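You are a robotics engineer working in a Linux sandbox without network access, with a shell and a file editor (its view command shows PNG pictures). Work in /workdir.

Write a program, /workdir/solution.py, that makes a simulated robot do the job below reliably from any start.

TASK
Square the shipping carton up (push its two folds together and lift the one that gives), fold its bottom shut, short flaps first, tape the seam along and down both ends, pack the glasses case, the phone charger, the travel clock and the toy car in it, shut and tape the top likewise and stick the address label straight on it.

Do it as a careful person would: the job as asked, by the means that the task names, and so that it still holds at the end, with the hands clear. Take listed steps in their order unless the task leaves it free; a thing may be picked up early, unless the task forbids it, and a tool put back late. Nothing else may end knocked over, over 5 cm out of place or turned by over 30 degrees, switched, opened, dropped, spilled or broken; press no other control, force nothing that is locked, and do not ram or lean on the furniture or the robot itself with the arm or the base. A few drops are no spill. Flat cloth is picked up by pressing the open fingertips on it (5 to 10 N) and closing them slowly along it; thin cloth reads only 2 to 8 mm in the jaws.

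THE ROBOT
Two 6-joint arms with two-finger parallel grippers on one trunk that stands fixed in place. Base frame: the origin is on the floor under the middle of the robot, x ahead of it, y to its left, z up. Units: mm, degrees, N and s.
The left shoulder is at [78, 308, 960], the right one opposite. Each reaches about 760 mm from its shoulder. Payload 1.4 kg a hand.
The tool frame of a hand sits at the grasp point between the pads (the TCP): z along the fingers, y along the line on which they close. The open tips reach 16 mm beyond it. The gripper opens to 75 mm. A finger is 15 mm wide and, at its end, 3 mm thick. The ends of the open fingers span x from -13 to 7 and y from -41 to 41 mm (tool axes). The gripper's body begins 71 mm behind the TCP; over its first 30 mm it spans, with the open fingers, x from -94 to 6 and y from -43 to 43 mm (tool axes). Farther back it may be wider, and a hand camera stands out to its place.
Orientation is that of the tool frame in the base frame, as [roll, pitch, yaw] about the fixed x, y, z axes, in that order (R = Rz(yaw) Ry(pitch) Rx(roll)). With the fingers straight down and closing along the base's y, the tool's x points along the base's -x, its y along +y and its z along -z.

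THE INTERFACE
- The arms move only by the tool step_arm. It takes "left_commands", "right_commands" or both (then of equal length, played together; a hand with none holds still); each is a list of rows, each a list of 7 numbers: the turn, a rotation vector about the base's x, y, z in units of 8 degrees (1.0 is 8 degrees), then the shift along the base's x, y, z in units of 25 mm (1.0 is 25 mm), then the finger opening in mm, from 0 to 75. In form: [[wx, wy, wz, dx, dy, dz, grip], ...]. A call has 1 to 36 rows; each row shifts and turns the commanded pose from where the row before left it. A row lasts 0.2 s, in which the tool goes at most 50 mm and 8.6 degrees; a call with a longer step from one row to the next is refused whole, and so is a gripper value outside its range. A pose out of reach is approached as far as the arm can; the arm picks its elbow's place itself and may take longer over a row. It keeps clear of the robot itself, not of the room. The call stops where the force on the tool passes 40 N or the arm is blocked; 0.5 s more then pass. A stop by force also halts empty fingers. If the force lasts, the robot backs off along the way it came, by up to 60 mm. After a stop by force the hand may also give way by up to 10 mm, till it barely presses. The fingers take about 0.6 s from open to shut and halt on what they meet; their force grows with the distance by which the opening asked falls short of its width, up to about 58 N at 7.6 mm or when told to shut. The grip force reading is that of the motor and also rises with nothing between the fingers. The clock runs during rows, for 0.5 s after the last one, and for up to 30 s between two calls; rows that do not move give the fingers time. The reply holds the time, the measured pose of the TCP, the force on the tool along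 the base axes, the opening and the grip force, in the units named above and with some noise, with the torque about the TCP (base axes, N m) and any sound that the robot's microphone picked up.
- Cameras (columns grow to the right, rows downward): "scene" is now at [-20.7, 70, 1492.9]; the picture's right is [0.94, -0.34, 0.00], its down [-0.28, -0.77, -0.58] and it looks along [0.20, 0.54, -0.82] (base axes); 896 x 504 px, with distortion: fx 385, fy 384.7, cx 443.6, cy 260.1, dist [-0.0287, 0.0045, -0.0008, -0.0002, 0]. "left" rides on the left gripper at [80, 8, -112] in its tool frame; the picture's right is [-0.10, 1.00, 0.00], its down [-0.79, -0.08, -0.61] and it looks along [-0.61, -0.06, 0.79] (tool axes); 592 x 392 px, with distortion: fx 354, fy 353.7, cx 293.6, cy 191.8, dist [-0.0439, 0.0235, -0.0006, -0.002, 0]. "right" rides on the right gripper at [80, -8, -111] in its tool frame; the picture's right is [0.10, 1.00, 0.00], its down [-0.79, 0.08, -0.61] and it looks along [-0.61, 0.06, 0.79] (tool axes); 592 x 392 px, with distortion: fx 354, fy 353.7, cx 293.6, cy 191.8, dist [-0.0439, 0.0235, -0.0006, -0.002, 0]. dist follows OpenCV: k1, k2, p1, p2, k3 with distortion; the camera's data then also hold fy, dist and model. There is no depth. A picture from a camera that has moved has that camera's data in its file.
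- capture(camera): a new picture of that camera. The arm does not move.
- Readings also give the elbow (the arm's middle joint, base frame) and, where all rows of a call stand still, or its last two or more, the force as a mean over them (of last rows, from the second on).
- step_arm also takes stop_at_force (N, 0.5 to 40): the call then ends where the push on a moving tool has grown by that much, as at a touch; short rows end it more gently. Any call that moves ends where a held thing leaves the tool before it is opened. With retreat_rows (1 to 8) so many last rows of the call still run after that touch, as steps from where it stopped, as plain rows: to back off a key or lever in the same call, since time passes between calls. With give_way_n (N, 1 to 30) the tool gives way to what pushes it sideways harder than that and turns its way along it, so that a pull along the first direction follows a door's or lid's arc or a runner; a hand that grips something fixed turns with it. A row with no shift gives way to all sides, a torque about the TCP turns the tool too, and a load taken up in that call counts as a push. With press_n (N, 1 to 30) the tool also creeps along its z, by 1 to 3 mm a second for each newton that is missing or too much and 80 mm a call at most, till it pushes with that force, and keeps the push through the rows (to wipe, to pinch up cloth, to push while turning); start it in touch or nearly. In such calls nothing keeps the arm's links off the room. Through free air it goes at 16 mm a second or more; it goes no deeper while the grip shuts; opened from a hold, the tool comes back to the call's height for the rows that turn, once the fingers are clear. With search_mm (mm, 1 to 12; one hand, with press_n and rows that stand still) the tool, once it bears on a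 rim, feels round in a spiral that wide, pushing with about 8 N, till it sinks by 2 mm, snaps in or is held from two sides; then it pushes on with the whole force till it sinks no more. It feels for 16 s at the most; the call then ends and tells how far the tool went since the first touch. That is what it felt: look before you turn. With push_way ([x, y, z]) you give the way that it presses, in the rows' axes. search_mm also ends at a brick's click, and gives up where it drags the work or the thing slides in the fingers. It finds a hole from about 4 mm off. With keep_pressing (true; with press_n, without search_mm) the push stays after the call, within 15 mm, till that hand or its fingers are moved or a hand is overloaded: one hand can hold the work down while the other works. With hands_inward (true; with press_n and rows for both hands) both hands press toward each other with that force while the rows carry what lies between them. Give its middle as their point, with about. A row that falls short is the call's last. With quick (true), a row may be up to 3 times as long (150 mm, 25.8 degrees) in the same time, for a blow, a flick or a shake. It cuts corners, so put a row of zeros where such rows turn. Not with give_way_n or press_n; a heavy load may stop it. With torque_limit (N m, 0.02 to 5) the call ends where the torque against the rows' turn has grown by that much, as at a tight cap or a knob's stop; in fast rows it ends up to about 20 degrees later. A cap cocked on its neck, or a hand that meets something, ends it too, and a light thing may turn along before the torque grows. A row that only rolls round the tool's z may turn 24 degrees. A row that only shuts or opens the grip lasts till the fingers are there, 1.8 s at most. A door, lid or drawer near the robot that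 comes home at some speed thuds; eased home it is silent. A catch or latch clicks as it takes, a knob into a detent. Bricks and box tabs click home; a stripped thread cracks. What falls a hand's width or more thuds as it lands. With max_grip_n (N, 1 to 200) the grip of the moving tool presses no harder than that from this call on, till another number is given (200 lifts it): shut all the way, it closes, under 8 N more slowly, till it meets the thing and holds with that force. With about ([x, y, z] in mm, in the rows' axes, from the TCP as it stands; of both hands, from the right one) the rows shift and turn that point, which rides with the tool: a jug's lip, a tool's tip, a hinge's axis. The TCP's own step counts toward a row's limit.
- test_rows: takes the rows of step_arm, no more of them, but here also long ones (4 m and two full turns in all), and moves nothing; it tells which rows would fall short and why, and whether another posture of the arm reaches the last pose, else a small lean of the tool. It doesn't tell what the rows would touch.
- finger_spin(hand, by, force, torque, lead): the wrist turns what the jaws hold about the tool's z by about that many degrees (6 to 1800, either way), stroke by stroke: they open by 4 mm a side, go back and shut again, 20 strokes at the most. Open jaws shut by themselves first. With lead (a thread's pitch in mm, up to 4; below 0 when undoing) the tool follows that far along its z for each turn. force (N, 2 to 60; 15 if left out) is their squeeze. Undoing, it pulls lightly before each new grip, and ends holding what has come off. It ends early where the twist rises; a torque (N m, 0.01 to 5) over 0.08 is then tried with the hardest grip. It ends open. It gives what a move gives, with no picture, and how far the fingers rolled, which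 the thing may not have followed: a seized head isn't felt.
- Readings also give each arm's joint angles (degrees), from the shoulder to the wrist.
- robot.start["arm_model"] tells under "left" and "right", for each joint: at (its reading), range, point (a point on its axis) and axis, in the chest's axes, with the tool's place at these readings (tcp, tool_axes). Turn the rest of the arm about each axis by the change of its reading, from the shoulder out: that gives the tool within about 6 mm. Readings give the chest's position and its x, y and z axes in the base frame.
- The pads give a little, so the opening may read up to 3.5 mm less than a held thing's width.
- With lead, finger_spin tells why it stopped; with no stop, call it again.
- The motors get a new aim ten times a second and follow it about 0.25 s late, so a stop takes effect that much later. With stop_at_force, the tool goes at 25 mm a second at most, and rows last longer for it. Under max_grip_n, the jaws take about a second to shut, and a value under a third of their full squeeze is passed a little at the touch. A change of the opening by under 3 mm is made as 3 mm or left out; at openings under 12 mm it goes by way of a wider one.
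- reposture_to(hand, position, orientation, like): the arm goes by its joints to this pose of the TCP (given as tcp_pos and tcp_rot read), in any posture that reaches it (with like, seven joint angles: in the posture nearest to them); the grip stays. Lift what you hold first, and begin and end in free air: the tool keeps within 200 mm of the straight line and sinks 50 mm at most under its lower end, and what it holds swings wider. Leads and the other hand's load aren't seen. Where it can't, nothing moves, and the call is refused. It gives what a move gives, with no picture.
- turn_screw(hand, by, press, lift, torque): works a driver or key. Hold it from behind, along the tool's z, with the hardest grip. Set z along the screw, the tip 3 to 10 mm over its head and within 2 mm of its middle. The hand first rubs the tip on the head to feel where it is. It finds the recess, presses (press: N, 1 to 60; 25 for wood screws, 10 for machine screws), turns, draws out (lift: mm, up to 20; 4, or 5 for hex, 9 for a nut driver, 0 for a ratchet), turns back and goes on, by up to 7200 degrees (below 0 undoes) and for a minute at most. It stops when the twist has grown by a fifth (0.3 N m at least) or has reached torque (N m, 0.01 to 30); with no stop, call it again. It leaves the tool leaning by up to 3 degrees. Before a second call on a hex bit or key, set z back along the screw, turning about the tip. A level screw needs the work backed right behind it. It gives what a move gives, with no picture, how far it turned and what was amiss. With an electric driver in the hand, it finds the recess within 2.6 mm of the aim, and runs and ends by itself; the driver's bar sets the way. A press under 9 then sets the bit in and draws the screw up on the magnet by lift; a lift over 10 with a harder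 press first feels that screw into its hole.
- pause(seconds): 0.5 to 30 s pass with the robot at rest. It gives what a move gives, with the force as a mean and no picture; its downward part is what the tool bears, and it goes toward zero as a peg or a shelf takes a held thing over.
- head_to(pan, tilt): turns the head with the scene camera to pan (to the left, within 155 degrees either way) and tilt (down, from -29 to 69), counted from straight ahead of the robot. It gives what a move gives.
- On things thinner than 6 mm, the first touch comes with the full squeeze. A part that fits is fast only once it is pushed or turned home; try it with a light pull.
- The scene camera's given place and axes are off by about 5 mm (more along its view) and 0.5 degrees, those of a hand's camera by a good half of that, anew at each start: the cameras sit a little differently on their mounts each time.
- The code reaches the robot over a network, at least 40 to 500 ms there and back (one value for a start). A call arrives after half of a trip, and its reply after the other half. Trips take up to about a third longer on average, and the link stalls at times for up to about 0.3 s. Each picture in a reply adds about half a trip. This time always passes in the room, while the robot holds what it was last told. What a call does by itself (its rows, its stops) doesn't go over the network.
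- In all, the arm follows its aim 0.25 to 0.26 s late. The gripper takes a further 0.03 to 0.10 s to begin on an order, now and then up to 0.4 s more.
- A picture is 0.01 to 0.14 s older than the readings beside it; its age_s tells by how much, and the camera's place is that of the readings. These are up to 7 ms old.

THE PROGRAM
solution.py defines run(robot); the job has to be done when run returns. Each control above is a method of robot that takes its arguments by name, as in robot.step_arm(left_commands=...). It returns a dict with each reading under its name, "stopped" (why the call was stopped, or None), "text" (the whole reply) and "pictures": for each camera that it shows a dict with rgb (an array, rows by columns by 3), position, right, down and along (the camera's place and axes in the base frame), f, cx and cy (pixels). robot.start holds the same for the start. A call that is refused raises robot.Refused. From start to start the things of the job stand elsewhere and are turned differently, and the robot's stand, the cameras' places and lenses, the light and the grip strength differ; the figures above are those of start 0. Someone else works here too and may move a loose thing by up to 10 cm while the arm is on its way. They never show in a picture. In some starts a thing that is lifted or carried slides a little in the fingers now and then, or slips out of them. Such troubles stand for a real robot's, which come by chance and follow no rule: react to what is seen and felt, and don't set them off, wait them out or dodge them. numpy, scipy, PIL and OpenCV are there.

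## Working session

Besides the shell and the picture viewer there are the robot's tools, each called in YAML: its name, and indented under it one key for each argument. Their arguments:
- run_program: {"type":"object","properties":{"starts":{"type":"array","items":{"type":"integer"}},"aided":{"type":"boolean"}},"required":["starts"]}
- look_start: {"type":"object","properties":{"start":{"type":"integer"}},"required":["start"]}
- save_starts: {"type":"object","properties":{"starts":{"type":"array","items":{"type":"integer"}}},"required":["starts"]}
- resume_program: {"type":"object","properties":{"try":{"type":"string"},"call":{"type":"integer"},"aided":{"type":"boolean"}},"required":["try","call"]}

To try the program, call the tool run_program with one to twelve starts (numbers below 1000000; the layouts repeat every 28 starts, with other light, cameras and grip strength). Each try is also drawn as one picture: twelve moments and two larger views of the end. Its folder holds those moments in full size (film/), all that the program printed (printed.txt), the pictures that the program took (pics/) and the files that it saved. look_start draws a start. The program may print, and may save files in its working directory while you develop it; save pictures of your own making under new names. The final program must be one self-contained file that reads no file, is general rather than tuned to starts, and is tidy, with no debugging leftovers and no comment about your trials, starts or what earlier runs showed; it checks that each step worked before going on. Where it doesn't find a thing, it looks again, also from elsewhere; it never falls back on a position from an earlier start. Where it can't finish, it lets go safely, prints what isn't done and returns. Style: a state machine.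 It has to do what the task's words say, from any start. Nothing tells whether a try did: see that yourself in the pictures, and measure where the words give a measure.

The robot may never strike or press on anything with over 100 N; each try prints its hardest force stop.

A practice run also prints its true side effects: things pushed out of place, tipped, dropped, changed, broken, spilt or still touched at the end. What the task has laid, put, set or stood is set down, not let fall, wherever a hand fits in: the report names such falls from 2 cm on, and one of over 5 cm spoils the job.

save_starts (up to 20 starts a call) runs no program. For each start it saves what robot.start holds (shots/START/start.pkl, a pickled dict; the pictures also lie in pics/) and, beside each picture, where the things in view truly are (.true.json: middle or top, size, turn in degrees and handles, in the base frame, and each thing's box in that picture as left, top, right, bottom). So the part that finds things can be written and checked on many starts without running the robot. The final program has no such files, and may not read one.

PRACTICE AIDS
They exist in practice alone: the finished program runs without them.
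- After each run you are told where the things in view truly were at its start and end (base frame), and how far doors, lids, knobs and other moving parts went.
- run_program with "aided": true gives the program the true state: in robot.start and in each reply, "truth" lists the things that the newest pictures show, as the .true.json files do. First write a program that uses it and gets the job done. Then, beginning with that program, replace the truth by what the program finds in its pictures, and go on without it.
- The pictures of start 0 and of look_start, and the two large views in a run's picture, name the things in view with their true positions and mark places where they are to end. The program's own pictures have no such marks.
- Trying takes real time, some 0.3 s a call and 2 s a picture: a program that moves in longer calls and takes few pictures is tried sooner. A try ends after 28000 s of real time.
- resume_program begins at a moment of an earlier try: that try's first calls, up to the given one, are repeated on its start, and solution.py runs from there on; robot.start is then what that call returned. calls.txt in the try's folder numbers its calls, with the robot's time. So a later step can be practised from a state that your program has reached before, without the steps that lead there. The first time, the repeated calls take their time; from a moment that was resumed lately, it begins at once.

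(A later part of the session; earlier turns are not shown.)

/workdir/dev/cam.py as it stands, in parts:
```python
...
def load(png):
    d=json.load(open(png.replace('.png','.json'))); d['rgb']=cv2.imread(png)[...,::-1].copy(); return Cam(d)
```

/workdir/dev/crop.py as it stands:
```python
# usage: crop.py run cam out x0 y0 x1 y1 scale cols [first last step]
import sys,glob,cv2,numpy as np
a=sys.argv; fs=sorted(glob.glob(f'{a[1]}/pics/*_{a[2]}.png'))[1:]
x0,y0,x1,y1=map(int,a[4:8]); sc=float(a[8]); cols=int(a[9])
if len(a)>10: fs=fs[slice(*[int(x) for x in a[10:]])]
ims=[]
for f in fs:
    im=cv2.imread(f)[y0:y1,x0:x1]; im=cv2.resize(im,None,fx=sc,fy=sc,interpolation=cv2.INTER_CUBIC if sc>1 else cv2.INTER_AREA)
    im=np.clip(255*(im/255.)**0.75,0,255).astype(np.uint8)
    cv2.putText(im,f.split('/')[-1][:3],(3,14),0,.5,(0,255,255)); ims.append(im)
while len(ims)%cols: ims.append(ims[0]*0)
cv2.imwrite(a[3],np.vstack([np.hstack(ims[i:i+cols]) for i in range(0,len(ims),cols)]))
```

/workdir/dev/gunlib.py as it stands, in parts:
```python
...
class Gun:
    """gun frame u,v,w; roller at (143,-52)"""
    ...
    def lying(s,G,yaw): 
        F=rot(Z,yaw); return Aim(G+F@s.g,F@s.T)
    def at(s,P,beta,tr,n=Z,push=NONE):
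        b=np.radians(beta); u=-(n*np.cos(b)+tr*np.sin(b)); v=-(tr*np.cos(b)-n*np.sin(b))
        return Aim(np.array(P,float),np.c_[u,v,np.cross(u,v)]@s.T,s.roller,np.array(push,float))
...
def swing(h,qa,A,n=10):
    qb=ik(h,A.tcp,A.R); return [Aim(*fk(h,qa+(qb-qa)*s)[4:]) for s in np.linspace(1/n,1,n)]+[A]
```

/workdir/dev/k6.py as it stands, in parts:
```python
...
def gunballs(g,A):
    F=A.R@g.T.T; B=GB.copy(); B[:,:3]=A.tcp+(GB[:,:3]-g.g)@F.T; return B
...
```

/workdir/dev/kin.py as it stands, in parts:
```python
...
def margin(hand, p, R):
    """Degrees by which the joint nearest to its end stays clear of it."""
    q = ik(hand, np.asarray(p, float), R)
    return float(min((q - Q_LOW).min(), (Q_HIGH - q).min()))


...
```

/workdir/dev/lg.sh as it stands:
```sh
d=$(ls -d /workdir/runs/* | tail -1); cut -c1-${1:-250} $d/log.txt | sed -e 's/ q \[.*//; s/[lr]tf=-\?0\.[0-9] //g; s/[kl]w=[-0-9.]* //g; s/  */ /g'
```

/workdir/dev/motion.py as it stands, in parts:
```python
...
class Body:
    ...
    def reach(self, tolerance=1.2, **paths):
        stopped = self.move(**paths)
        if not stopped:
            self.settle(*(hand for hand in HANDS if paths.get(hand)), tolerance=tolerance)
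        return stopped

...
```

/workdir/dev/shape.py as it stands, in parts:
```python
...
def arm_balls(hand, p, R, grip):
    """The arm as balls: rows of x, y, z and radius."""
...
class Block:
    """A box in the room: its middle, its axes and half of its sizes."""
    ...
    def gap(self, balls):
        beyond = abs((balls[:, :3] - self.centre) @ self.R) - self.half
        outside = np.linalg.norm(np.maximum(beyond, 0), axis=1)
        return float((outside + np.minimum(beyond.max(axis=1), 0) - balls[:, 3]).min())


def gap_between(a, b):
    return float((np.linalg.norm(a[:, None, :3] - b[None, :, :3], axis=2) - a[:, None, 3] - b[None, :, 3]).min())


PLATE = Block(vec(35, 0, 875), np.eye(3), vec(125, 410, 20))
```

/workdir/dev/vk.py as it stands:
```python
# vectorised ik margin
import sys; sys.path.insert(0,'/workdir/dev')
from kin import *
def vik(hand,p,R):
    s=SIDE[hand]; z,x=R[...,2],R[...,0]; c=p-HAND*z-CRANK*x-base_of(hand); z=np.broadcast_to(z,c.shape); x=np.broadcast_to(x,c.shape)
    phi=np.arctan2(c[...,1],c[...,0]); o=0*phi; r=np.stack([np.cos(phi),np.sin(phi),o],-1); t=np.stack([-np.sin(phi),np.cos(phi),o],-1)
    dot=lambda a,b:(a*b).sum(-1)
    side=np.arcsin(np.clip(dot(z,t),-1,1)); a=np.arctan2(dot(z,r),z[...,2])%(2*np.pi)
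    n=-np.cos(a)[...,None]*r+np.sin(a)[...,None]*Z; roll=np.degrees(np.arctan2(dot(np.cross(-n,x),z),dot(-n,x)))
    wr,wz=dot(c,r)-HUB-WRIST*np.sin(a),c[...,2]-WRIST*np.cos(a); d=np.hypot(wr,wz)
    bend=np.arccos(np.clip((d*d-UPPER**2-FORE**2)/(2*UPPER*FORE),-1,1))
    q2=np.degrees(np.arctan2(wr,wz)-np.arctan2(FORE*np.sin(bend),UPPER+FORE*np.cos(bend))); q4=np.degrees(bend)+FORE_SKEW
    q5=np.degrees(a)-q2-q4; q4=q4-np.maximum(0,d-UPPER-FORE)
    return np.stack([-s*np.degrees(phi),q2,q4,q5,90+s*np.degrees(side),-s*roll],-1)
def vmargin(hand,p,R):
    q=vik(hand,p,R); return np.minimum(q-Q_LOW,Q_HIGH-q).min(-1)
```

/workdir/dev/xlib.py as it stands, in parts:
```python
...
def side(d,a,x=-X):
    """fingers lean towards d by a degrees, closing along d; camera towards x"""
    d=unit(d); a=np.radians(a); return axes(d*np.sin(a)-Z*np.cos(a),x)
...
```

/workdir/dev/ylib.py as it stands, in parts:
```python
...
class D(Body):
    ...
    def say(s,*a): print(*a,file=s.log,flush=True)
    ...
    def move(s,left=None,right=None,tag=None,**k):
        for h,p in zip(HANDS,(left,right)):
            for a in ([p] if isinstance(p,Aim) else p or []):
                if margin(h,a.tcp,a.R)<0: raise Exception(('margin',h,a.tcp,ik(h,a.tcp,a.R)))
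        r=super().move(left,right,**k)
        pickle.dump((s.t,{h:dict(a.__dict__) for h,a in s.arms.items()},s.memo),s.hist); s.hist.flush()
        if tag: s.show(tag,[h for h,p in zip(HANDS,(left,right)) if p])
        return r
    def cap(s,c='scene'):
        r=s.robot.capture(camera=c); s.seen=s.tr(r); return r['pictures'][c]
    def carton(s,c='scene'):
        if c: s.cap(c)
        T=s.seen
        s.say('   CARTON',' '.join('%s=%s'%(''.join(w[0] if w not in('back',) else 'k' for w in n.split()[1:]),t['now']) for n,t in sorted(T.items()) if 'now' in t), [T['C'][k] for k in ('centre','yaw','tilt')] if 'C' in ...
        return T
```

resume_program:
  try: "045_start27"
  call: 313
  aided: true

```text
start 27: the program ran to its end; ended at 544 s after 17 calls; force stops 0; side effects: lp carton front bottom is still touched; lp gun is still touched; picture: runs/046_start27/film.png
truly, at the start (base frame, mm): shipping carton middle [448.0, 25.0, 742.0], turned -88.0 degrees; glasses case middle [306.0, -433.0, 762.0], turned 170.0 degrees; shipping carton inside top [404.0, 24.0, 818.0], turned -88.0 degrees; phone charger middle [401.0, -361.0, 758.0], turned 164.0 degrees; travel clock middle [328.0, -342.0, 772.0], turned 173.0 degrees; toy car middle [252.0, -325.0, 763.0], turned 171.0 degrees; address label middle [514.0, -417.0, 815.0], turned -96.0 degrees; lost property tray middle [316.0, -388.0, 747.0], turned 168.0 degrees; shipping carton left bottom flap middle [362.0, 58.0, 748.0], turned to 0.0 degrees (shut 90.0, open 0.0); shipping carton front bottom flap middle [359.0, 22.0, 742.0], turned to 0.0 degrees (shut 90.0, open 0.0); shipping carton back bottom flap middle [364.0, -127.0, 751.0], turned to 0.0 degrees (shut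 90.0, open 0.0); shipping carton right bottom flap middle [369.0, -162.0, 744.0], turned to -0.0 degrees (shut 90.0, open 0.0); shipping carton left wall middle [447.0, 60.0, 748.0], turned to 2.0 degrees (shut 90.0, open 0.0); shipping carton right wall middle [453.0, -160.0, 744.0], turned to 2.0 degrees (shut 90.0, open 0.0); label feeder middle [540.0, -420.0, 777.0], turned -96.0 degrees; shipping carton back wall middle [452.0, -125.0, 751.0], turned to 178.0 degrees (shut 90.0, open 0.0)
truly, at the end (base frame, mm): shipping carton middle [396.0, 9.0, 866.0], turned -71.0 degrees; glasses case middle [306.0, -433.0, 762.0], turned 170.0 degrees; shipping carton inside top [468.0, 34.0, 911.0], turned -71.0 degrees; phone charger middle [401.0, -361.0, 758.0], turned 164.0 degrees; travel clock middle [328.0, -342.0, 772.0], turned 173.0 degrees; toy car middle [252.0, -325.0, 763.0], turned 171.0 degrees; address label middle [514.0, -417.0, 815.0], turned -96.0 degrees; shipping carton right bottom flap middle [491.0, -35.0, 912.0], turned to 92.2 degrees (shut 90.0, open 0.0); shipping carton right wall middle [505.0, -70.0, 866.0], turned to 90.8 degrees (shut 90.0, open 0.0); shipping carton front bottom flap middle [432.0, 21.0, 917.0], turned to 90.5 degrees (shut 90.0, open 0.0); shipping carton back bottom flap middle [504.0, 49.0, 917.0], turned to 90.3 degrees (shut 90.0, open 0.0); red tape gun middle [398.0, 233.0, 1056.0], turned -71.0 degrees; shipping carton back wall middle [540.0, 62.0, 866.0], turned to 89.2 degrees (shut 90.0, open 0.0); shipping carton left bottom flap middle [444.0, 105.0, 912.0], turned to 91.6 degrees (shut 90.0, open 0.0); shipping carton front top flap middle [396.0, 9.0, 778.0], turned to 1.4 degrees (shut 90.0, open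 0.0); shipping carton left wall middle [431.0, 141.0, 866.0], turned to 90.8 degrees (shut 90.0, open 0.0)
truly, parts that move: shipping carton left bottom flap turns from 90 (shut) to 0 (open) degrees: 0 at the start, 0 to 91.6 on the way, 91.6 at the end; shipping carton front bottom flap turns from 90 (shut) to 0 (open) degrees: 0 at the start, 0 to 90.5 on the way, 90.5 at the end; shipping carton back bottom flap turns from 90 (shut) to 0 (open) degrees: 0 at the start, 0 to 90.4 on the way, 90.3 at the end; shipping carton right bottom flap turns from 90 (shut) to 0 (open) degrees: -0 at the start, -0 to 92.2 on the way, 92.2 at the end; shipping carton left wall turns from 90 (shut) to 0 (open) degrees: 2 at the start, 2 to 90.8 on the way, 90.8 at the end; shipping carton right wall turns from 90 (shut) to 0 (open) degrees: 2 at the start, 2 to 90.8 on the way, 90.8 at the end; shipping carton back wall turns from 90 (shut) to 0 (open) degrees: 178 at the start, 89.2 to 178 on the way, 89.2 at the end; shipping carton front top flap turns from 90 (shut) to 0 (open) degrees: 1.4 at the start, 1.4 to 1.4 on the way, 1.4 at the end
```

```bash
cd /workdir && sh dev/lg.sh; d=$(ls -d runs/* | tail -1); python dev/crop.py $d scene /tmp/a.png 170 110 430 310 2 3 -3 99
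```

```text
pull 175 519.2 l [404.4 200.2 861.9] e [-4.2 0.3 -2.1] [ 0.6 0.3 -0.4] F [ 1.6 -0.8 -3.3] w 21.8
pull 185 520.5 l [401.6 208.9 862.8] e [-3.6 -0.5 -1.2] [ 0.7 -0.1 -0.4] F [ 0. -0.8 -3.9] w 21.8
pull 195 521.8 l [400.1 218.9 862.5] e [-1.8 0.1 -1.5] [ 0.8 -0.2 -0.2] F [ 0.2 0.2 -3.2] w 21.8
pull 210 523.2 l [391.7 232.1 856.7] e [-5.2 -0.8 -7.3] [ 0.4 0.8 -0.5] F [-0.5 -1.6 -5.8] w 21.8
 >> 524.7 heard: snap
pull 230 524.7 l [384.8 249.7 855.5] e [-5.4 -2.1 -8.5] [ 0.3 1. -0.4] F [-0.2 -1.1 -6.1] w 21.8
low 160 -55 45 528.2 l [407.7 186.4 856.1] e [-5.9 0.5 -7.9] [ 0.7 0.9 -0.2] F [-1.4 0.1 -3.6] w 21.8
low 150 -80 45 530.0 l [411.1 178.5 833.8] e [-5.9 2.1 -5.2] [ 1.1 0.8 -0.2] F [ 0.9 -0.4 -2.8] w 21.8
low 140 -100 50 532.0 l [413.6 167.2 814. ] e [-6.7 0.2 -5. ] [ 0.9 0.8 -0.5] F [-0.2 -0.6 -2.4] w 21.8
low 135 -110 55 533.8 l [413.8 161.3 804.4] e [-8.1 -0.9 -4.6] [ 0.7 0.8 -0.2] F [-1. -0.2 -2.1] w 21.8
up 150 -55 50 537.3 l [416. 175.6 864.2] e [-0.9 -0.8 0.2] [ 0.4 -0.8 -0.4] F [ 1.3 0.2 -5.4] w 21.8
up 135 -35 50 539.0 l [421.7 163.4 881.1] e [-0.2 1.2 -2.9] [ 1.1 -0.8 -0.2] F [-1. 0.2 -5.3] w 21.8
up 135 -20 50 540.6 l [420.9 164.2 896.7] e [-1. 1.9 -2.3] [ 1. -0.5 0. ] F [ 1.4 -0.5 -4.2] w 21.8
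up 135 -5 50 541.9 l [422.7 163.3 912.9] e [ 0.7 1. -1.1] [ 0.9 -1. -0.2] F [-1. -0.2 -6. ] w 21.8
up 135 15 50 543.5 l [423. 163.5 928.2] e [ 1. 1.2 -5.8] [ 0.7 -0.1 -0.2] F [ 0.3 -0.1 -5.1] w 21.8
```

View /tmp/a.png

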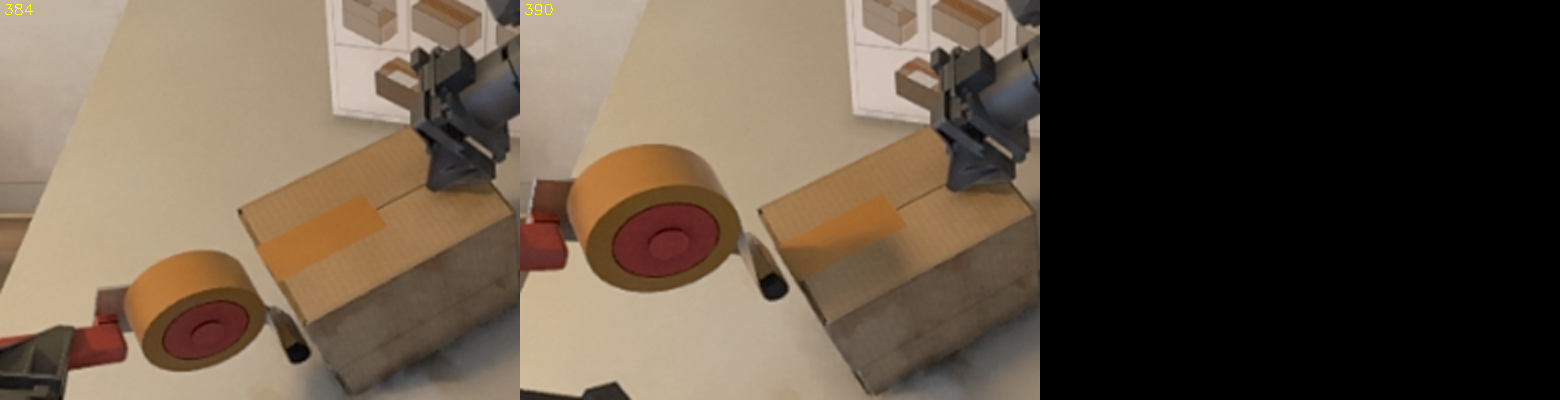

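```bash
cd /workdir
cat > solution.py <<'E'
import sys; sys.path.insert(0,'/workdir/dev')
from gunlib import *
g=Gun(20,-1); C=vec(467,35,919); tr=rot(Z,109.5)@X
P=lambda s,dz,be=45,f=NONE:g.at(C+tr*s+Z*dz,be,tr,push=f)
def run(robot):
    b=D(robot,'045_start27')
    def st(A,tag,pic=None,**k):
        b.move(left=A,step=6,turn=3,tag=tag,**k); pic and b.cap(pic); T=b.seen; b.say('     gun',*[T.get('red tape gun',{}).get(k) for k in('centre','foot_top_z')])
    for be in (50,42,35,28,20): st(P(124+max(0,45-be)*.4,-45,be,f=-tr*7),'tilt %d'%be,'scene' if be in (35,20) else None)
    for a in ((140,-50,45),(140,-30,45),(140,-10,45),(140,5,45),(140,20,45)): st(P(*a),'up %d %d %d'%a)
    b.cap()
E
```

```text
(no output)
```

resume_program:
  try: "045_start27"
  call: 308
  aided: true

```text
start 27: the program ran to its end; ended at 530 s after 13 calls; force stops 0; side effects: lp carton front bottom is still touched; lp gun is still touched; picture: runs/047_start27/film.png
truly, at the start (base frame, mm): shipping carton middle [448.0, 25.0, 742.0], turned -88.0 degrees; glasses case middle [306.0, -433.0, 762.0], turned 170.0 degrees; shipping carton inside top [404.0, 24.0, 818.0], turned -88.0 degrees; phone charger middle [401.0, -361.0, 758.0], turned 164.0 degrees; travel clock middle [328.0, -342.0, 772.0], turned 173.0 degrees; toy car middle [252.0, -325.0, 763.0], turned 171.0 degrees; address label middle [514.0, -417.0, 815.0], turned -96.0 degrees; lost property tray middle [316.0, -388.0, 747.0], turned 168.0 degrees; shipping carton left bottom flap middle [362.0, 58.0, 748.0], turned to 0.0 degrees (shut 90.0, open 0.0); shipping carton front bottom flap middle [359.0, 22.0, 742.0], turned to 0.0 degrees (shut 90.0, open 0.0); shipping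 carton back bottom flap middle [364.0, -127.0, 751.0], turned to 0.0 degrees (shut 90.0, open 0.0); shipping carton right bottom flap middle [369.0, -162.0, 744.0], turned to -0.0 degrees (shut 90.0, open 0.0); shipping carton left wall middle [447.0, 60.0, 748.0], turned to 2.0 degrees (shut 90.0, open 0.0); shipping carton right wall middle [453.0, -160.0, 744.0], turned to 2.0 degrees (shut 90.0, open 0.0); label feeder middle [540.0, -420.0, 777.0], turned -96.0 degrees; shipping carton back wall middle [452.0, -125.0, 751.0], turned to 178.0 degrees (shut 90.0, open 0.0)
truly, at the end (base frame, mm): shipping carton middle [400.0, 3.0, 866.0], turned -72.0 degrees; glasses case middle [306.0, -433.0, 762.0], turned 170.0 degrees; shipping carton inside top [473.0, 27.0, 911.0], turned -72.0 degrees; phone charger middle [401.0, -361.0, 758.0], turned 164.0 degrees; travel clock middle [328.0, -342.0, 772.0], turned 173.0 degrees; toy car middle [252.0, -325.0, 763.0], turned 171.0 degrees; address label middle [514.0, -417.0, 815.0], turned -96.0 degrees; shipping carton right bottom flap middle [495.0, -43.0, 912.0], turned to 92.2 degrees (shut 90.0, open 0.0); shipping carton front bottom flap middle [436.0, 15.0, 917.0], turned to 90.5 degrees (shut 90.0, open 0.0); shipping carton back bottom flap middle [509.0, 41.0, 917.0], turned to 90.3 degrees (shut 90.0, open 0.0); shipping carton right wall middle [507.0, -79.0, 866.0], turned to 90.8 degrees (shut 90.0, open 0.0); red tape gun middle [400.0, 226.0, 1068.0], turned -72.0 degrees; shipping carton back wall middle [545.0, 52.0, 866.0], turned to 89.2 degrees (shut 90.0, open 0.0); shipping carton left bottom flap middle [451.0, 98.0, 912.0], turned to 91.7 degrees (shut 90.0, open 0.0); shipping carton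 front top flap middle [401.0, 3.0, 778.0], turned to 1.2 degrees (shut 90.0, open 0.0); shipping carton left wall middle [438.0, 134.0, 866.0], turned to 90.8 degrees (shut 90.0, open 0.0)
truly, parts that move: shipping carton left bottom flap turns from 90 (shut) to 0 (open) degrees: 0 at the start, 0 to 91.7 on the way, 91.7 at the end; shipping carton front bottom flap turns from 90 (shut) to 0 (open) degrees: 0 at the start, 0 to 90.5 on the way, 90.5 at the end; shipping carton back bottom flap turns from 90 (shut) to 0 (open) degrees: 0 at the start, 0 to 90.4 on the way, 90.3 at the end; shipping carton right bottom flap turns from 90 (shut) to 0 (open) degrees: -0 at the start, -0 to 92.2 on the way, 92.2 at the end; shipping carton left wall turns from 90 (shut) to 0 (open) degrees: 2 at the start, 2 to 90.8 on the way, 90.8 at the end; shipping carton right wall turns from 90 (shut) to 0 (open) degrees: 2 at the start, 2 to 90.8 on the way, 90.8 at the end; shipping carton back wall turns from 90 (shut) to 0 (open) degrees: 178 at the start, 89.2 to 178 on the way, 89.2 at the end; shipping carton front top flap turns from 90 (shut) to 0 (open) degrees: 1.4 at the start, 0.4 to 1.4 on the way, 1.2 at the end
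```

```bash
cd /workdir && sh dev/lg.sh; d=$(ls -d runs/* | tail -1); python dev/crop.py $d scene /tmp/a.png 170 110 430 310 2 3 -3 99
```

```text
tilt 50 511.5 l [416.2 147.8 865.1] e [-9.4 -4.1 -8.9] [ 0.3 1.1 -1.1] F [-3.6 7.3 -4.6] w 21.8
 gun [395.0, 223.0, 991.0] [844.0, 1139.0]
tilt 42 513.4 l [420.2 147.1 869.6] e [-5. -5.9 -4.4] [ 0.1 0.3 -1.3] F [-3.5 6.9 -4.4] w 21.8
 gun [403.0, 205.0, 1003.0] [846.0, 1160.0]
 >> 515.0 heard: snap
tilt 35 515.0 l [422.8 142.6 873.2] e [ -1.4 -13.1 -0.8] [-1.3 -0.5 -1.5] F [-4.3 7.1 -7.6] w 21.8
 gun [409.0, 188.0, 1011.0] [849.0, 1172.0]
tilt 28 517.2 l [423.7 144.6 875.8] e [ 0.3 -13.7 1.8] [-1.5 -0.5 -1.4] F [-1.4 7.6 -4.7] w 21.8
 gun [415.0, 174.0, 1017.0] [852.0, 1182.0]
tilt 20 518.9 l [425.8 146.9 878.8] e [ 3.6 -14.4 4.8] [-1.9 -1.2 -1.1] F [-3.7 7.5 -4.4] w 21.8
 gun [422.0, 157.0, 1023.0] [857.0, 1189.0]
up 140 -50 45 523.5 l [415.9 168. 867.8] e [-4.4 1. -1.2] [ 1. 0.2 -0.3] F [ 2.2 0.5 -4.2] w 21.8
 gun [395.0, 226.0, 1001.0] [848.0, 1155.0]
up 140 -30 45 525.1 l [419. 166.5 888.6] e [-1.2 -0.5 -0.4] [ 0.8 -0.5 -0.7] F [ 0.1 -0.4 -4.7] w 21.8
 gun [397.0, 226.0, 1021.0] [868.0, 1174.0]
up 140 -10 45 526.7 l [420. 165.8 906.5] e [-0.3 -1.2 -2.5] [ 0.6 -0.4 -0.7] F [-1.6 -0.9 -5.7] w 21.8
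 gun [399.0, 226.0, 1039.0] [887.0, 1192.0]
up 140 5 45 528.0 l [419.7 166.4 920.1] e [-0.6 -0.6 -3.9] [ 0.6 0.1 -0.6] F [-0.1 -0.3 -5.5] w 21.8
 gun [400.0, 226.0, 1053.0] [900.0, 1206.0]
up 140 20 45 529.4 l [420. 166.2 934.7] e [-0.3 -0.8 -4.3] [ 0.6 0.1 -0.6] F [ 0. 0.2 -5. ] w 21.8
 gun [400.0, 226.0, 1068.0] [915.0, 1221.0]
```

```bash
cd /workdir
cd dev && cat > k7.py <<'E'
from k6 import *
def best(C,tau,t,top,GU=-50):
    h,o='left','right'
    g=Gun(t,-1,GU); tr=rot(Z,tau)@X
    P=lambda s,dz,be:g.at(C+tr*s+Z*(top+dz),be,tr)
    S1=[P(-150,-45,10),P(-124,-45,10),P(-124,22,10),P(-60,12,15)]; S2=[P(40,12,40),P(124,12,55),P(124,-50,57),P(135,-50,30)]
    m=min(margin(h,A.tcp,A.R) for A in S1+S2)
    if m<8: return None
    box=Block(C+Z*(top-60),rot(Z,tau),vec(112,77,58))
    if min(PLATE.gap(arm_balls(h,A.tcp,A.R,22)) for A in S1+S2)<10: return None
    B=np.vstack([np.vstack([arm_balls(h,A.tcp,A.R,22),gunballs(g,A)]) for A in S1]); bb=(-99,)
    for s in (20,40,60,75):
      for az in (20,30,45,55):
        for le in (35,45,55,62):
          d=rot(Z,tau+az)@X
          for sx in (1,-1):
            R=side(d,le,-d*sx); A=Aim(C+tr*s+Z*top,R,TIP); mg=min(margin(o,A.tcp,R),margin(o,A.tcp+Z*60,R))
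            if mg<8: continue
            H=arm_balls(o,A.tcp,R,60)
            if box.gap(H[14:])<5 or PLATE.gap(H)<12: continue
            bb=max(bb,(round(gap_between(H,B)),s,az,le,sx,round(mg)))
    return round(m),bb
for C in ((400,0),(400,100),(470,-80),(470,0),(470,100),(470,200),(550,-80),(550,0),(550,100)):
    for tau in (15,30,45,60):
        o=[]
        for t in (-30,-15,0,15):
          r=[best(vec(*C,0),tau,t,top) for top in (919,848)]
          if all(r): o.append((min(r[0][0],r[1][0],r[0][1][0],r[1][1][0]),t,r))
        if o: print(C,tau,*max(o))
E
python k7.py
```

```text
(400, 0) 15 9 0 [(9, (46, 75, 55, 55, 1, 55)), (18, (46, 75, 55, 55, 1, 55))]
(400, 0) 30 24 0 [(28, (43, 75, 55, 62, 1, 39)), (24, (43, 75, 55, 62, 1, 39))]
(400, 0) 45 13 15 [(26, (13, 60, 55, 62, 1, 30)), (26, (15, 60, 55, 62, 1, 30))]
(400, 0) 60 -11 15 [(36, (-11, 40, 45, 62, 1, 28)), (36, (-7, 20, 55, 62, 1, 22))]
(400, 100) 30 8 0 [(18, (46, 75, 55, 55, 1, 37)), (8, (46, 75, 55, 55, 1, 51))]
(400, 100) 45 15 15 [(15, (29, 60, 55, 62, 1, 36)), (15, (35, 75, 55, 62, 1, 36))]
(400, 100) 60 -7 15 [(23, (-7, 40, 45, 62, 1, 33)), (23, (5, 40, 55, 62, 1, 28))]
(470, -80) 45 -6 15 [(35, (-6, 40, 45, 62, 1, 29)), (35, (-5, 20, 55, 35, -1, 22))]
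(470, -80) 60 -38 15 [(46, (-38, 20, 30, 35, -1, 12)), (43, (-32, 20, 45, 62, 1, 12))]
(470, 0) 30 13 0 [(13, (30, 75, 55, 62, 1, 37)), (27, (42, 75, 55, 62, 1, 37))]
(470, 0) 45 -3 15 [(27, (-3, 40, 55, 62, 1, 23)), (27, (12, 40, 55, 62, 1, 28))]
(470, 0) 60 -26 15 [(37, (-26, 20, 45, 62, 1, 12)), (37, (-11, 20, 45, 62, 1, 27))]
(470, 100) 45 5 15 [(15, (5, 40, 45, 62, 1, 30)), (17, (13, 40, 55, 62, 1, 22))]
(470, 100) 60 -41 15 [(26, (-41, 20, 20, 45, 1, 13)), (26, (-11, 20, 45, 62, 1, 23))]
(470, 200) 45 -99 0 [(18, (-99,)), (13, (-11, 20, 45, 62, 1, 22))]
(470, 200) 60 -99 15 [(16, (-99,)), (16, (-99,))]
(550, -80) 45 -43 0 [(13, (-43, 40, 20, 45, 1, 22)), (27, (-11, 20, 45, 62, 1, 28))]
(550, -80) 60 -99 15 [(24, (-99,)), (47, (-39, 20, 30, 35, -1, 15))]
(550, 0) 45 -40 0 [(15, (-40, 20, 20, 45, 1, 15)), (28, (-9, 20, 45, 55, 1, 13))]
(550, 0) 60 -99 15 [(39, (-99,)), (39, (-42, 20, 20, 45, 1, 19))]
(550, 100) 60 -99 15 [(28, (-99,)), (29, (-99,))]
```

```bash
cd /workdir && ls shots/3 shots/3/pics; python - <<'E'
import json,glob
for s in range(28):
    T={}
    for f in glob.glob('shots/%d/pics/*.true.json'%s)+glob.glob('shots/%d/*.true.json'%s):
        d=json.load(open(f)); d=d if isinstance(d,list) else d.get('things') or list(d.values())[0]
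        for t in d: T[t['name']]=t
    g=lambda n:('%4d %4d %4d'%(*(T[n].get('centre') or T[n].get('top'))[:2],T[n].get('yaw',999)) if n in T else '      -       ')
    gun=[n for n in T if 'gun' in n]
    print('%2d'%s,'C',g('shipping carton'),'| G',g(gun[0] if gun else ''),'| T',g('lost property tray'),'| L',g('address label'),'| F',g('carton leaflet'),gun)
E
cat dev/cam.py dev/plane.py
```

```text
shots/3:
pics
start.pkl

shots/3/pics:
000_left.json
000_left.png
000_left.true.json
000_right.json
000_right.png
000_right.true.json
000_scene.json
000_scene.png
000_scene.true.json
 0 C       -        | G       -        | T  404  218  -35 | L  499  394  -35 | F  341  723  -35 []
 1 C       -        | G       -        | T  267 -412 -124 | L  446 -502 -124 | F       -        []
 2 C  483  195  -57 | G       -        | T  573 -264  -76 | L  767 -206  -73 | F       -        []
 3 C  470  129 -112 | G       -        | T  432 -280  -89 | L  600 -232  -75 | F       -        []
 4 C  363  254  -48 | G       -        | T       -        | L  754  -11  -55 | F       -        []
 5 C  440   84 -104 | G       -        | T  280 -361   90 | L  496 -348 -104 | F       -        []
 6 C       -        | G       -        | T  503 -380 -115 | L  718 -343  -68 | F       -        []
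 7 C  499  232  -80 | G       -        | T  553 -170  100 | L  732 -202  -65 | F       -        []
 8 C  462  203  -75 | G       -        | T  537 -275   27 | L  702 -152  -78 | F       -        []
 9 C       -        | G       -        | T  419 -186  -86 | L  604 -231  -71 | F       -        []
10 C       -        | G       -        | T  392 -323  -83 | L  580 -325  -82 | F       -        []
11 C  526  170  -94 | G       -        | T  555 -276  -65 | L  741 -232  -79 | F       -        []
12 C       -        | G       -        | T  386 -367  -96 | L  554 -431  -96 | F       -        []
13 C       -        | G       -        | T  255 -410   85 | L  490 -402  -94 | F       -        []
14 C  425  262  -93 | G       -        | T       -        | L  684 -139 -106 | F       -        []
15 C  429  206   14 | G       -        | T  492 -164   94 | L  714 -111  -48 | F       -        []
16 C  359  252  -77 | G  342  538    4 | T  489 -177  -80 | L       -        | F       -        ['red tape gun']
17 C  499    9  -78 | G       -        | T  364 -418    1 | L  574 -423  -84 | F       -        []
18 C  489  204  -94 | G       -        | T       -        | L  725 -243  -56 | F       -        []
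19 C       -        | G       -        | T  517 -230   88 | L       -        | F       -        []
20 C       -        | G       -        | T  428 -353   84 | L  596 -297  -96 | F       -        []
21 C  459  247  -89 | G       -        | T       -        | L  703 -145  -53 | F       -        []
22 C  383  -57 -102 | G       -        | T  238 -547 -122 | L  446 -522  -99 | F       -        []
23 C       -        | G       -        | T  237 -431 -114 | L  401 -494 -124 | F       -        []
24 C       -        | G  357  476    6 | T  484 -150  -79 | L  679 -130  -95 | F       -        ['red tape gun']
25 C  493  -20  -96 | G       -        | T  345 -389 -101 | L  560 -439  -79 | F       -        []
26 C  520   21  -94 | G       -        | T  442 -415  -75 | L  665 -358 -101 | F       -        []
27 C  448   25  -88 | G       -        | T  316 -388  168 | L  514 -417  -96 | F       -        []
import numpy as np, cv2, json
class Cam:
    def __init__(s,pic):
        s.rgb=pic.get('rgb'); s.p=np.array(pic['position'],float)
        R=np.c_[pic['right'],pic['down'],pic['along']].astype(float); u,_,v=np.linalg.svd(R); s.R=u@v
        s.K=np.array([[pic['f'],0,pic['cx']],[0,pic.get('fy',pic['f']),pic['cy']],[0,0,1.0]]); s.d=np.array(pic.get('dist',[0]*5),float)
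    def project(s,P):
        P=np.asarray(P,float); c=(P-s.p)@s.R; z=np.maximum(c[...,2],1); x,y=c[...,0]/z,c[...,1]/z
        r2=np.minimum(x*x+y*y,3); k1,k2,p1,p2,k3=s.d; g=1+r2*(k1+r2*(k2+r2*k3))
        return np.stack([s.K[0,0]*(x*g+2*p1*x*y+p2*(r2+2*x*x))+s.K[0,2], s.K[1,1]*(y*g+p1*(r2+2*y*y)+2*p2*x*y)+s.K[1,2]],-1)
    def rays(s,uv):
        uv=np.asarray(uv,float); n=cv2.undistortPoints(uv.reshape(-1,1,2),s.K,s.d).reshape(uv.shape)
        return np.concatenate([n,np.ones(n.shape[:-1]+(1,))],-1)@s.R.T
    def at(s,uv,z):
        r=s.rays(uv); return s.p+r*((z-s.p[2])/r[...,2])[...,None]
    def ortho(s,x0,x1,y0,y1,z,res=2.0):
        xs=np.arange(x1,x0,-res); ys=np.arange(y1,y0,-res)
        P=np.stack(np.broadcast_arrays(xs[:,None],ys[None,:],z),-1); uv=s.project(P).astype(np.float32)
        return cv2.remap(s.rgb,uv[...,0],uv[...,1],cv2.INTER_CUBIC)
def load(png):
    d=json.load(open(png.replace('.png','.json'))); d['rgb']=cv2.imread(png)[...,::-1].copy(); return Cam(d)
import sys; sys.path.insert(0,'/workdir/dev')
from kin import *
from cam import *
def plane(png,P,a,b,ra,rb,res=0.4,gamma=0.6,grid=20):
    c=load(png); A=np.arange(ra[0],ra[1],res); Bv=np.arange(rb[1],rb[0],-res)
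    W=np.array(P,float)+A[None,:,None]*a+Bv[:,None,None]*b; uv=c.project(W).astype(np.float32)
    im=cv2.remap(c.rgb,uv[...,0],uv[...,1],cv2.INTER_CUBIC); im=(255*(im/255.)**gamma).astype(np.uint8)[...,::-1].copy()
    if grid:
      for x in np.arange(np.ceil(ra[0]/grid)*grid,ra[1],grid):
        for y in np.arange(np.ceil(rb[0]/grid)*grid,rb[1],grid):
            cv2.circle(im,(int((x-ra[0])/res),int((rb[1]-y)/res)),2 if x==0 and y==0 else 1,(0,255,0),-1)
    cv2.putText(im,png.split('/')[-1][:-4],(2,12),0,0.4,(0,255,255)); return im
def sheet(ims,cols,out='/tmp/a.png'):
    ims=list(ims); ims+=[ims[0]*0]*(-len(ims)%cols); cv2.imwrite(out,np.vstack([np.hstack(ims[i:i+cols]) for i in range(0,len(ims),cols)]))
```

```bash
cd /workdir/dev && cat > k8.py <<'E'
from k6 import *
def hold(C,tr,tau,top,B,ss,azs):
    o='right'; bb=(-99,); box=Block(C+Z*(top-60),rot(Z,tau),vec(112,77,58))
    for s in ss:
      for az in azs:
        for le in (30,45,60):
            d=rot(Z,tau+az)@X
            R=side(d,le,-d); A=Aim(C+tr*s+Z*top,R,TIP); mg=min(margin(o,A.tcp,R),margin(o,A.tcp+Z*60,R))
            if mg<8: continue
            H=arm_balls(o,A.tcp,R,60)
            if box.gap(H[14:])<5 or PLATE.gap(H)<12: continue
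            bb=max(bb,(round(gap_between(H,B)),s,az,le))
    return bb
def best(C,tau,t,top,GU=-50):
    h='left'
    g=Gun(t,-1,GU); tr=rot(Z,tau)@X
    P=lambda s,dz,be:g.at(C+tr*s+Z*(top+dz),be,tr)
    S1=[P(-140,-45,30),P(-124,-45,30),P(-124,22,30),P(-60,12,30)]; S2=[P(60,12,50),P(124,12,55),P(124,-50,55),P(135,-50,30)]
    m=min(margin(h,A.tcp,A.R) for A in S1+S2)
    if m<5: return None
    if min(PLATE.gap(arm_balls(h,A.tcp,A.R,22)) for A in S1+S2)<10: return None
    BB=lambda S:np.vstack([np.vstack([arm_balls(h,A.tcp,A.R,22),gunballs(g,A)]) for A in S])
    return round(m),hold(C,tr,tau,top,BB(S1),(40,75),(-130,-150,180)),hold(C,tr,tau,top,BB(S2),(-70,-40),(-150,-120,-90))
for C in ((420,0),(420,150),(470,-100),(470,0),(470,100),(470,200),(550,-80),(550,0),(550,100)):
    for tau in (165,180,195,210):
        o=[]
        for t in (165,180,195,210):
          r=[best(vec(*C,0),tau,t,top) for top in (919,848)]
          if all(r): o.append((min(min(q[0],q[1][0],q[2][0]) for q in r),t,r))
        if o: print(C,tau,*max(o))
E
python k8.py
```

```text
(470, -100) 180 20 165 [(27, (86, 75, 180, 60), (65, -70, -90, 60)), (20, (86, 75, 180, 60), (65, -70, -90, 60))]
(470, -100) 195 29 165 [(46, (85, 75, 180, 60), (37, -70, -120, 60)), (29, (85, 75, 180, 60), (36, -70, -120, 60))]
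(470, -100) 210 -30 180 [(35, (81, 75, 180, 60), (-30, -40, -150, 45)), (21, (81, 75, 180, 60), (-15, -40, -150, 45))]
(470, 0) 195 17 165 [(24, (85, 75, 180, 60), (46, -70, -120, 45)), (17, (85, 75, 180, 60), (46, -70, -120, 45))]
(470, 0) 210 22 165 [(45, (85, 75, 180, 60), (22, -70, -120, 60)), (30, (85, 75, 180, 60), (23, -70, -120, 60))]
(470, 100) 210 9 165 [(23, (85, 75, 180, 60), (9, -40, -120, 60)), (16, (85, 75, 180, 60), (38, -70, -120, 60))]
(550, -80) 195 21 165 [(21, (85, 75, 180, 60), (38, -70, -120, 60)), (29, (85, 75, 180, 60), (38, -70, -120, 60))]
(550, -80) 210 -39 180 [(35, (81, 75, 180, 60), (-39, -40, -150, 45)), (21, (81, 75, 180, 60), (-6, -40, -150, 45))]
(550, 0) 195 9 165 [(30, (85, 75, 180, 60), (9, -40, -120, 60)), (22, (85, 75, 180, 60), (38, -70, -120, 60))]
(550, 0) 210 -99 180 [(28, (81, 75, 180, 60), (-99,)), (11, (81, 75, 180, 60), (-7, -40, -150, 45))]
(550, 100) 210 -99 165 [(28, (85, 75, 180, 60), (-99,)), (22, (85, 75, 180, 60), (-99,))]
```

```bash
cd /workdir && tail -1 runs/047_start27/calls.txt; cat > solution.py <<'E'
import sys; sys.path.insert(0,'/workdir/dev')
from gunlib import *
g=Gun(20,-1); C=vec(472,28,919); tr=rot(Z,108)@X
P=lambda s,dz,be=45,f=NONE:g.at(C+tr*s+Z*dz-X*10,be,tr,push=f)
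G=vec(520,400,769)-rot(Z,-60)@g.g; g2=Gun(0,1,-115); u=rot(Z,-15)@X; O=vec(470,330,740)
def arc(a,lean,slide=0,dz=0):
    t=np.radians(a); w=29*np.sign(90-a)
    return Aim(O+u*(slide-270*np.cos(t)+w*np.sin(t)-w)+Z*(270*np.sin(t)+w*np.cos(t)+dz),side(u,lean,-u))
def run(robot):
    b=D(robot,'047_start27')
    def st(A,tag,pic=None,step=6,**k):
        b.move(left=A,step=step,turn=4,tag=tag,**k); pic and b.cap(pic); T=b.seen; b.say('     gun',*[T.get('red tape gun',{}).get(k) for k in('centre','foot_top_z','yaw','tilt')])
    b.move(right=b.right.aim.by(Z*50,push=NONE),step=8); b.move(right=b.right.aim.by(-Y*200))
    b.move(left=[P(120,50),P(-90,50,30),P(-90,20,30)],step=15)
    st(P(-90,12,30,-Z*4),'touch'); st(P(-90,12,30,-Z*6),'touch','scene'); st(P(30,12,30,-Z*6+tr),'roll','scene'); b.carton(None)
    for be in (20,10,0): st(P(30,12,be,-Z*6),'tilt %d'%be)
    for z in (30,60,90,130): st(P(40,z,10),'up %d'%z)
    b.move(left=[P(250,130,30)]+swing('left',ik('left',P(250,130,30).tcp,P(250,130,30).R),g.lying(G,-60).by(Z*90))); b.carton()
    A=g.lying(G,-60); b.reach(left=A.by(Z*12),tolerance=3); b.left.load=(0,NONE); b.move(left=A,step=4); b.move(left=A.by(grip=60),rest=2); b.move(left=A.by(Z*80))
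    b.move(left=swing('left',b.left.q,g2.lying(G,-60).by(Z*70))); b.reach(left=g2.lying(G,-60)); b.move(left=b.left.aim.by(grip=0),rest=3,max_grip_n=60)
    b.left.load=(3,NONE); st([g2.lying(G,-60).by(Z*10),Aim(vec(380,400,779),rot(Z,25)@b.left.R),arc(2,0,150)],'drag','scene')
    b.move(left=b.left.aim.by(grip=0),rest=3,max_grip_n=18)
    for a in ((30,0,120),(60,15,50),(85,30,0),(110,35,-20),(140,30,-80),(165,15,-120),(180,0,-130)):
        st(arc(*a),str(a),'scene',step=10)
    b.left.load=(0,NONE); b.move(left=b.left.aim.by(grip=60),rest=2); st(b.left.aim.by(Z*50),'free','scene')
if __name__=='__main__':
    for A in [P(-90,50,30),P(30,12,0),P(40,130,10),P(250,130,30),g.lying(G,-60).by(Z*90),g2.lying(G,-60).by(Z*70)]+[arc(*a) for a in((2,0,150),(30,0,120),(60,15,50),(85,30,0),(110,35,-20),(140,30,-80),(165,15,-120),(180,0,-130))]+[arc(180,0,-130,50)]: print(round(margin('left',A.tcp,A.R)),end=' ')
E
python solution.py
```

```text
321 529.6 s capture
36 27 -15 43 22 23 52 29 23 35 39 32 -31 -87 -94 
```

```bash
cd /workdir && sed -i 's/+w\*np.sin(t)-w)/)/; s/(165,15,-120),(180,0,-130)/(165,25,-140),(180,20,-160)/g; s/arc(180,0,-130,50)/arc(180,20,-160,50)/; s/for z in (30,60,90,130): st(P(40,z,10)/for z in (30,60,90,130): st(P(30+z,50,20)/; s/P(40,130,10)/P(160,50,20)/' solution.py && python solution.py
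```

```text
36 27 54 43 22 23 54 28 23 35 39 37 48 49 44 
```

resume_program:
  try: "047_start27"
  call: 321
  aided: true

```text
start 27: the program ran to its end; ended at 629 s after 51 calls; force stops 0; side effects: none; picture: runs/048_start27/film.png
truly, at the start (base frame, mm): shipping carton middle [448.0, 25.0, 742.0], turned -88.0 degrees; glasses case middle [306.0, -433.0, 762.0], turned 170.0 degrees; shipping carton inside top [404.0, 24.0, 818.0], turned -88.0 degrees; phone charger middle [401.0, -361.0, 758.0], turned 164.0 degrees; travel clock middle [328.0, -342.0, 772.0], turned 173.0 degrees; toy car middle [252.0, -325.0, 763.0], turned 171.0 degrees; address label middle [514.0, -417.0, 815.0], turned -96.0 degrees; lost property tray middle [316.0, -388.0, 747.0], turned 168.0 degrees; shipping carton left bottom flap middle [362.0, 58.0, 748.0], turned to 0.0 degrees (shut 90.0, open 0.0); shipping carton front bottom flap middle [359.0, 22.0, 742.0], turned to 0.0 degrees (shut 90.0, open 0.0); shipping carton back bottom flap middle [364.0, -127.0, 751.0], turned to 0.0 degrees (shut 90.0, open 0.0); shipping carton right bottom flap middle [369.0, -162.0, 744.0], turned to -0.0 degrees (shut 90.0, open 0.0); shipping carton left wall middle [447.0, 60.0, 748.0], turned to 2.0 degrees (shut 90.0, open 0.0); shipping carton right wall middle [453.0, -160.0, 744.0], turned to 2.0 degrees (shut 90.0, open 0.0); label feeder middle [540.0, -420.0, 777.0], turned -96.0 degrees; shipping carton back wall middle [452.0, -125.0, 751.0], turned to 178.0 degrees (shut 90.0, open 0.0)
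truly, at the end (base frame, mm): shipping carton middle [400.0, 3.0, 866.0], turned -72.0 degrees; glasses case middle [306.0, -433.0, 762.0], turned 170.0 degrees; shipping carton inside top [473.0, 27.0, 911.0], turned -72.0 degrees; phone charger middle [401.0, -361.0, 758.0], turned 164.0 degrees; travel clock middle [328.0, -342.0, 772.0], turned 173.0 degrees; toy car middle [252.0, -325.0, 763.0], turned 171.0 degrees; address label middle [514.0, -417.0, 815.0], turned -96.0 degrees; red tape gun middle [686.0, 290.0, 769.0], turned -13.0 degrees; shipping carton right wall middle [507.0, -79.0, 866.0], turned to 90.8 degrees (shut 90.0, open 0.0); shipping carton right bottom flap middle [494.0, -43.0, 912.0], turned to 91.3 degrees (shut 90.0, open 0.0); shipping carton left top flap middle [438.0, 134.0, 782.0], turned to 0.0 degrees (shut 90.0, open 0.0); shipping carton left wall middle [438.0, 134.0, 866.0], turned to 90.8 degrees (shut 90.0, open 0.0); shipping carton right top flap middle [507.0, -79.0, 782.0], turned to -0.0 degrees (shut 90.0, open 0.0); shipping carton back top flap middle [545.0, 52.0, 778.0], turned to 0.7 degrees (shut 90.0, open 0.0); shipping carton back wall middle [545.0, 52.0, 866.0], turned to 89.2 degrees (shut 90.0, open 0.0); shipping carton left bottom flap middle [451.0, 98.0, 913.0], turned to 91.1 degrees (shut 90.0, open 0.0)
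truly, parts that move: shipping carton left bottom flap turns from 90 (shut) to 0 (open) degrees: 0 at the start, 0 to 91.7 on the way, 91.1 at the end; shipping carton front bottom flap turns from 90 (shut) to 0 (open) degrees: 0 at the start, 0 to 90.5 on the way, 90.4 at the end; shipping carton back bottom flap turns from 90 (shut) to 0 (open) degrees: 0 at the start, 0 to 90.4 on the way, 90.4 at the end; shipping carton right bottom flap turns from 90 (shut) to 0 (open) degrees: -0 at the start, -0 to 92.2 on the way, 91.3 at the end; shipping carton left wall turns from 90 (shut) to 0 (open) degrees: 2 at the start, 2 to 90.8 on the way, 90.8 at the end; shipping carton right wall turns from 90 (shut) to 0 (open) degrees: 2 at the start, 2 to 90.8 on the way, 90.8 at the end; shipping carton back wall turns from 90 (shut) to 0 (open) degrees: 178 at the start, 89.2 to 178 on the way, 89.2 at the end; shipping carton front top flap turns from 90 (shut) to 0 (open) degrees: 1.4 at the start, 0.4 to 1.4 on the way, 1.3 at the end
```

```bash
cd /workdir && sh dev/lg.sh; d=$(ls -d runs/* | tail -1); python dev/crop.py $d scene /tmp/a.png 120 60 450 320 1.2 4 -12 99
```

```text
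 >> 540.6 heard: rip
touch 540.6 l [487.6 -56.2 934.2] e [-2.2 1.4 3.2] [0.7 0.1 0. ] F [ 1.9 -1.2 1.8] w 21.8
 gun [482.0, -31.0, 1079.0] [914.0, 1243.0] -71.0 90
touch 541.5 l [487. -55.4 932.8] e [-2.9 2.2 1.8] [ 0.7 0.2 -0. ] F [ 0.9 -1. 3.3] w 21.8
 gun [482.0, -30.0, 1078.0] [914.0, 1243.0] -71.0 90
 >> 546.7 heard: rip, rip, rip, rip
roll 546.7 l [452.8 63.1 930.9] e [ 0.1 6.5 -0.1] [0.9 0.1 0.5] F [ 0.2 -1.5 3.4] w 21.8
 gun [446.0, 85.0, 1078.0] [914.0, 1242.0] -71.0 90
 CARTON kbf=90.4 fbf=90.4 lbf=91.4 rbf=91.7 rw=90.8 [[400.0, 3.0, 866.0], -72.0, 90]
 >> 549.2 heard: rip
tilt 20 549.2 l [454.1 58.5 931.3] e [1.4 1.9 0.3] [ 0.3 -0.3 0.4] F [-1.3 2.2 0.6] w 21.8
 gun [456.0, 59.0, 1081.0] [915.0, 1246.0] -70.0 90
tilt 10 551.3 l [454.6 56.4 932.1] e [ 1.9 -0.2 1.1] [ 0.1 -0.3 0.3] F [-0.7 2.2 0.3] w 21.8
 gun [465.0, 32.0, 1079.0] [916.0, 1241.0] -69.0 90
tilt 0 553.5 l [454.5 54.9 932.7] e [ 1.8 -1.6 1.7] [-0. -0.2 0.2] F [-1.4 3.4 -0.7] w 21.8
 gun [473.0, 7.0, 1072.0] [918.0, 1226.0] -7.0 90
 >> 558.0 heard: rip
up 30 558.0 l [442.2 88. 968.9] e [-1.2 2.9 -0.1] [0.9 0.2 0. ] F [ 2.2 -2.4 -1.5] w 21.8
 gun [443.0, 84.0, 1115.0] [949.0, 1281.0] -73.0 90
up 60 559.8 l [431.2 116.9 968.8] e [-3. 3.3 -0.2] [ 0.9 0.4 -0.2] F [ 0.4 -2.3 -1.8] w 21.8
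 gun [432.0, 113.0, 1115.0] [949.0, 1281.0] -74.0 89
up 90 561.8 l [424.6 145. 968.5] e [-0.3 2.9 -0.5] [ 1. 0.1 -0.2] F [ 0.9 -2.2 -2. ] w 21.8
 gun [425.0, 141.0, 1115.0] [949.0, 1281.0] -73.0 90
 >> 563.9 heard: snap
up 130 563.9 l [412.7 182.4 969.1] e [0.1 2.2 0.1] [ 0.8 -0.1 -0.1] F [ 0. -0.8 -2.5] w 21.8
 gun [412.0, 178.0, 1116.0] [950.0, 1282.0] -73.0 89
 CARTON kbf=90.4 fbf=90.4 lbf=91.1 rbf=91.3 rw=90.8 [[400.0, 3.0, 866.0], -72.0, 90]
drag 601.5 l [351.3 358.3 781.7] e [-2.9 -2.7 3.3] [-0.3 1.5 -0.9] F [ 0.4 -0.1 -3.5] w 21.8
 gun [462.0, 348.0, 775.0] [737.0, 813.0] -13.0 3
(30, 0, 120) 606.8 l [360.7 356.3 902.3] e [ 0.6 -3.2 2.2] [-0.3 0.7 0. ] F [-0.2 1.1 -2.1] w 22.1
 gun [457.0, 351.0, 844.0] [734.0, 954.0] -13.0 33
(60, 15, 50) 610.1 l [383.3 350.7 989.2] e [-4.6 -1.3 0.9] [ 0.4 2. -0. ] F [ 2.7 0.7 -4. ] w 22.1
 gun [436.0, 352.0, 889.0] [735.0, 1044.0] -16.0 67
(85, 30, 0) 612.6 l [ 440.3 335.5 1010.6] e [-7. -0.6 -0.9] [0.4 2.7 0.1] F [-1.4 -0.3 -4.7] w 22.1
 gun [497.0, 337.0, 913.0] [760.0, 1066.0] -17.0 64
(110, 35, -20) 615.7 l [535.2 311.6 998. ] e [-4.7 0.3 -5.6] [0.6 2.6 0.6] F [-3.1 0.5 -5.6] w 22.1
 gun [587.0, 315.0, 898.0] [743.0, 1053.0] -17.0 67
(140, 30, -80) 618.6 l [606. 293.9 974. ] e [13.5 -3.3 38.2] [-1.1 -5.9 0. ] F [-7.2 -0.4 2.1] w 21.8
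 gun [667.0, 295.0, 881.0] [730.0, 1032.0] -17.0 62
(165, 25, -140) 621.8 l [594.5 295.8 852.4] e [ 7.8 -2.9 14.5] [-0.5 -2.2 0. ] F [-0.4 0.9 0.3] w 22.1
 gun [694.0, 290.0, 815.0] [734.0, 896.0] -13.0 20
(180, 20, -160) 624.3 l [583.8 297.1 780.3] e [ 7.5 -4.4 11.3] [-0.7 -1.8 -0.2] F [ 0.2 -0.1 -2.1] w 22.1
 gun [688.0, 291.0, 772.0] [736.0, 809.0] -13.0 3
free 628.6 l [577.7 300.9 818.2] e [ 1.4 -0.6 -0.8] [0.6 0.3 0.1] F [-0.9 -0.7 -0.5] w 59.8
 gun [686.0, 290.0, 769.0] [740.0, 798.0] -13.0 0
```

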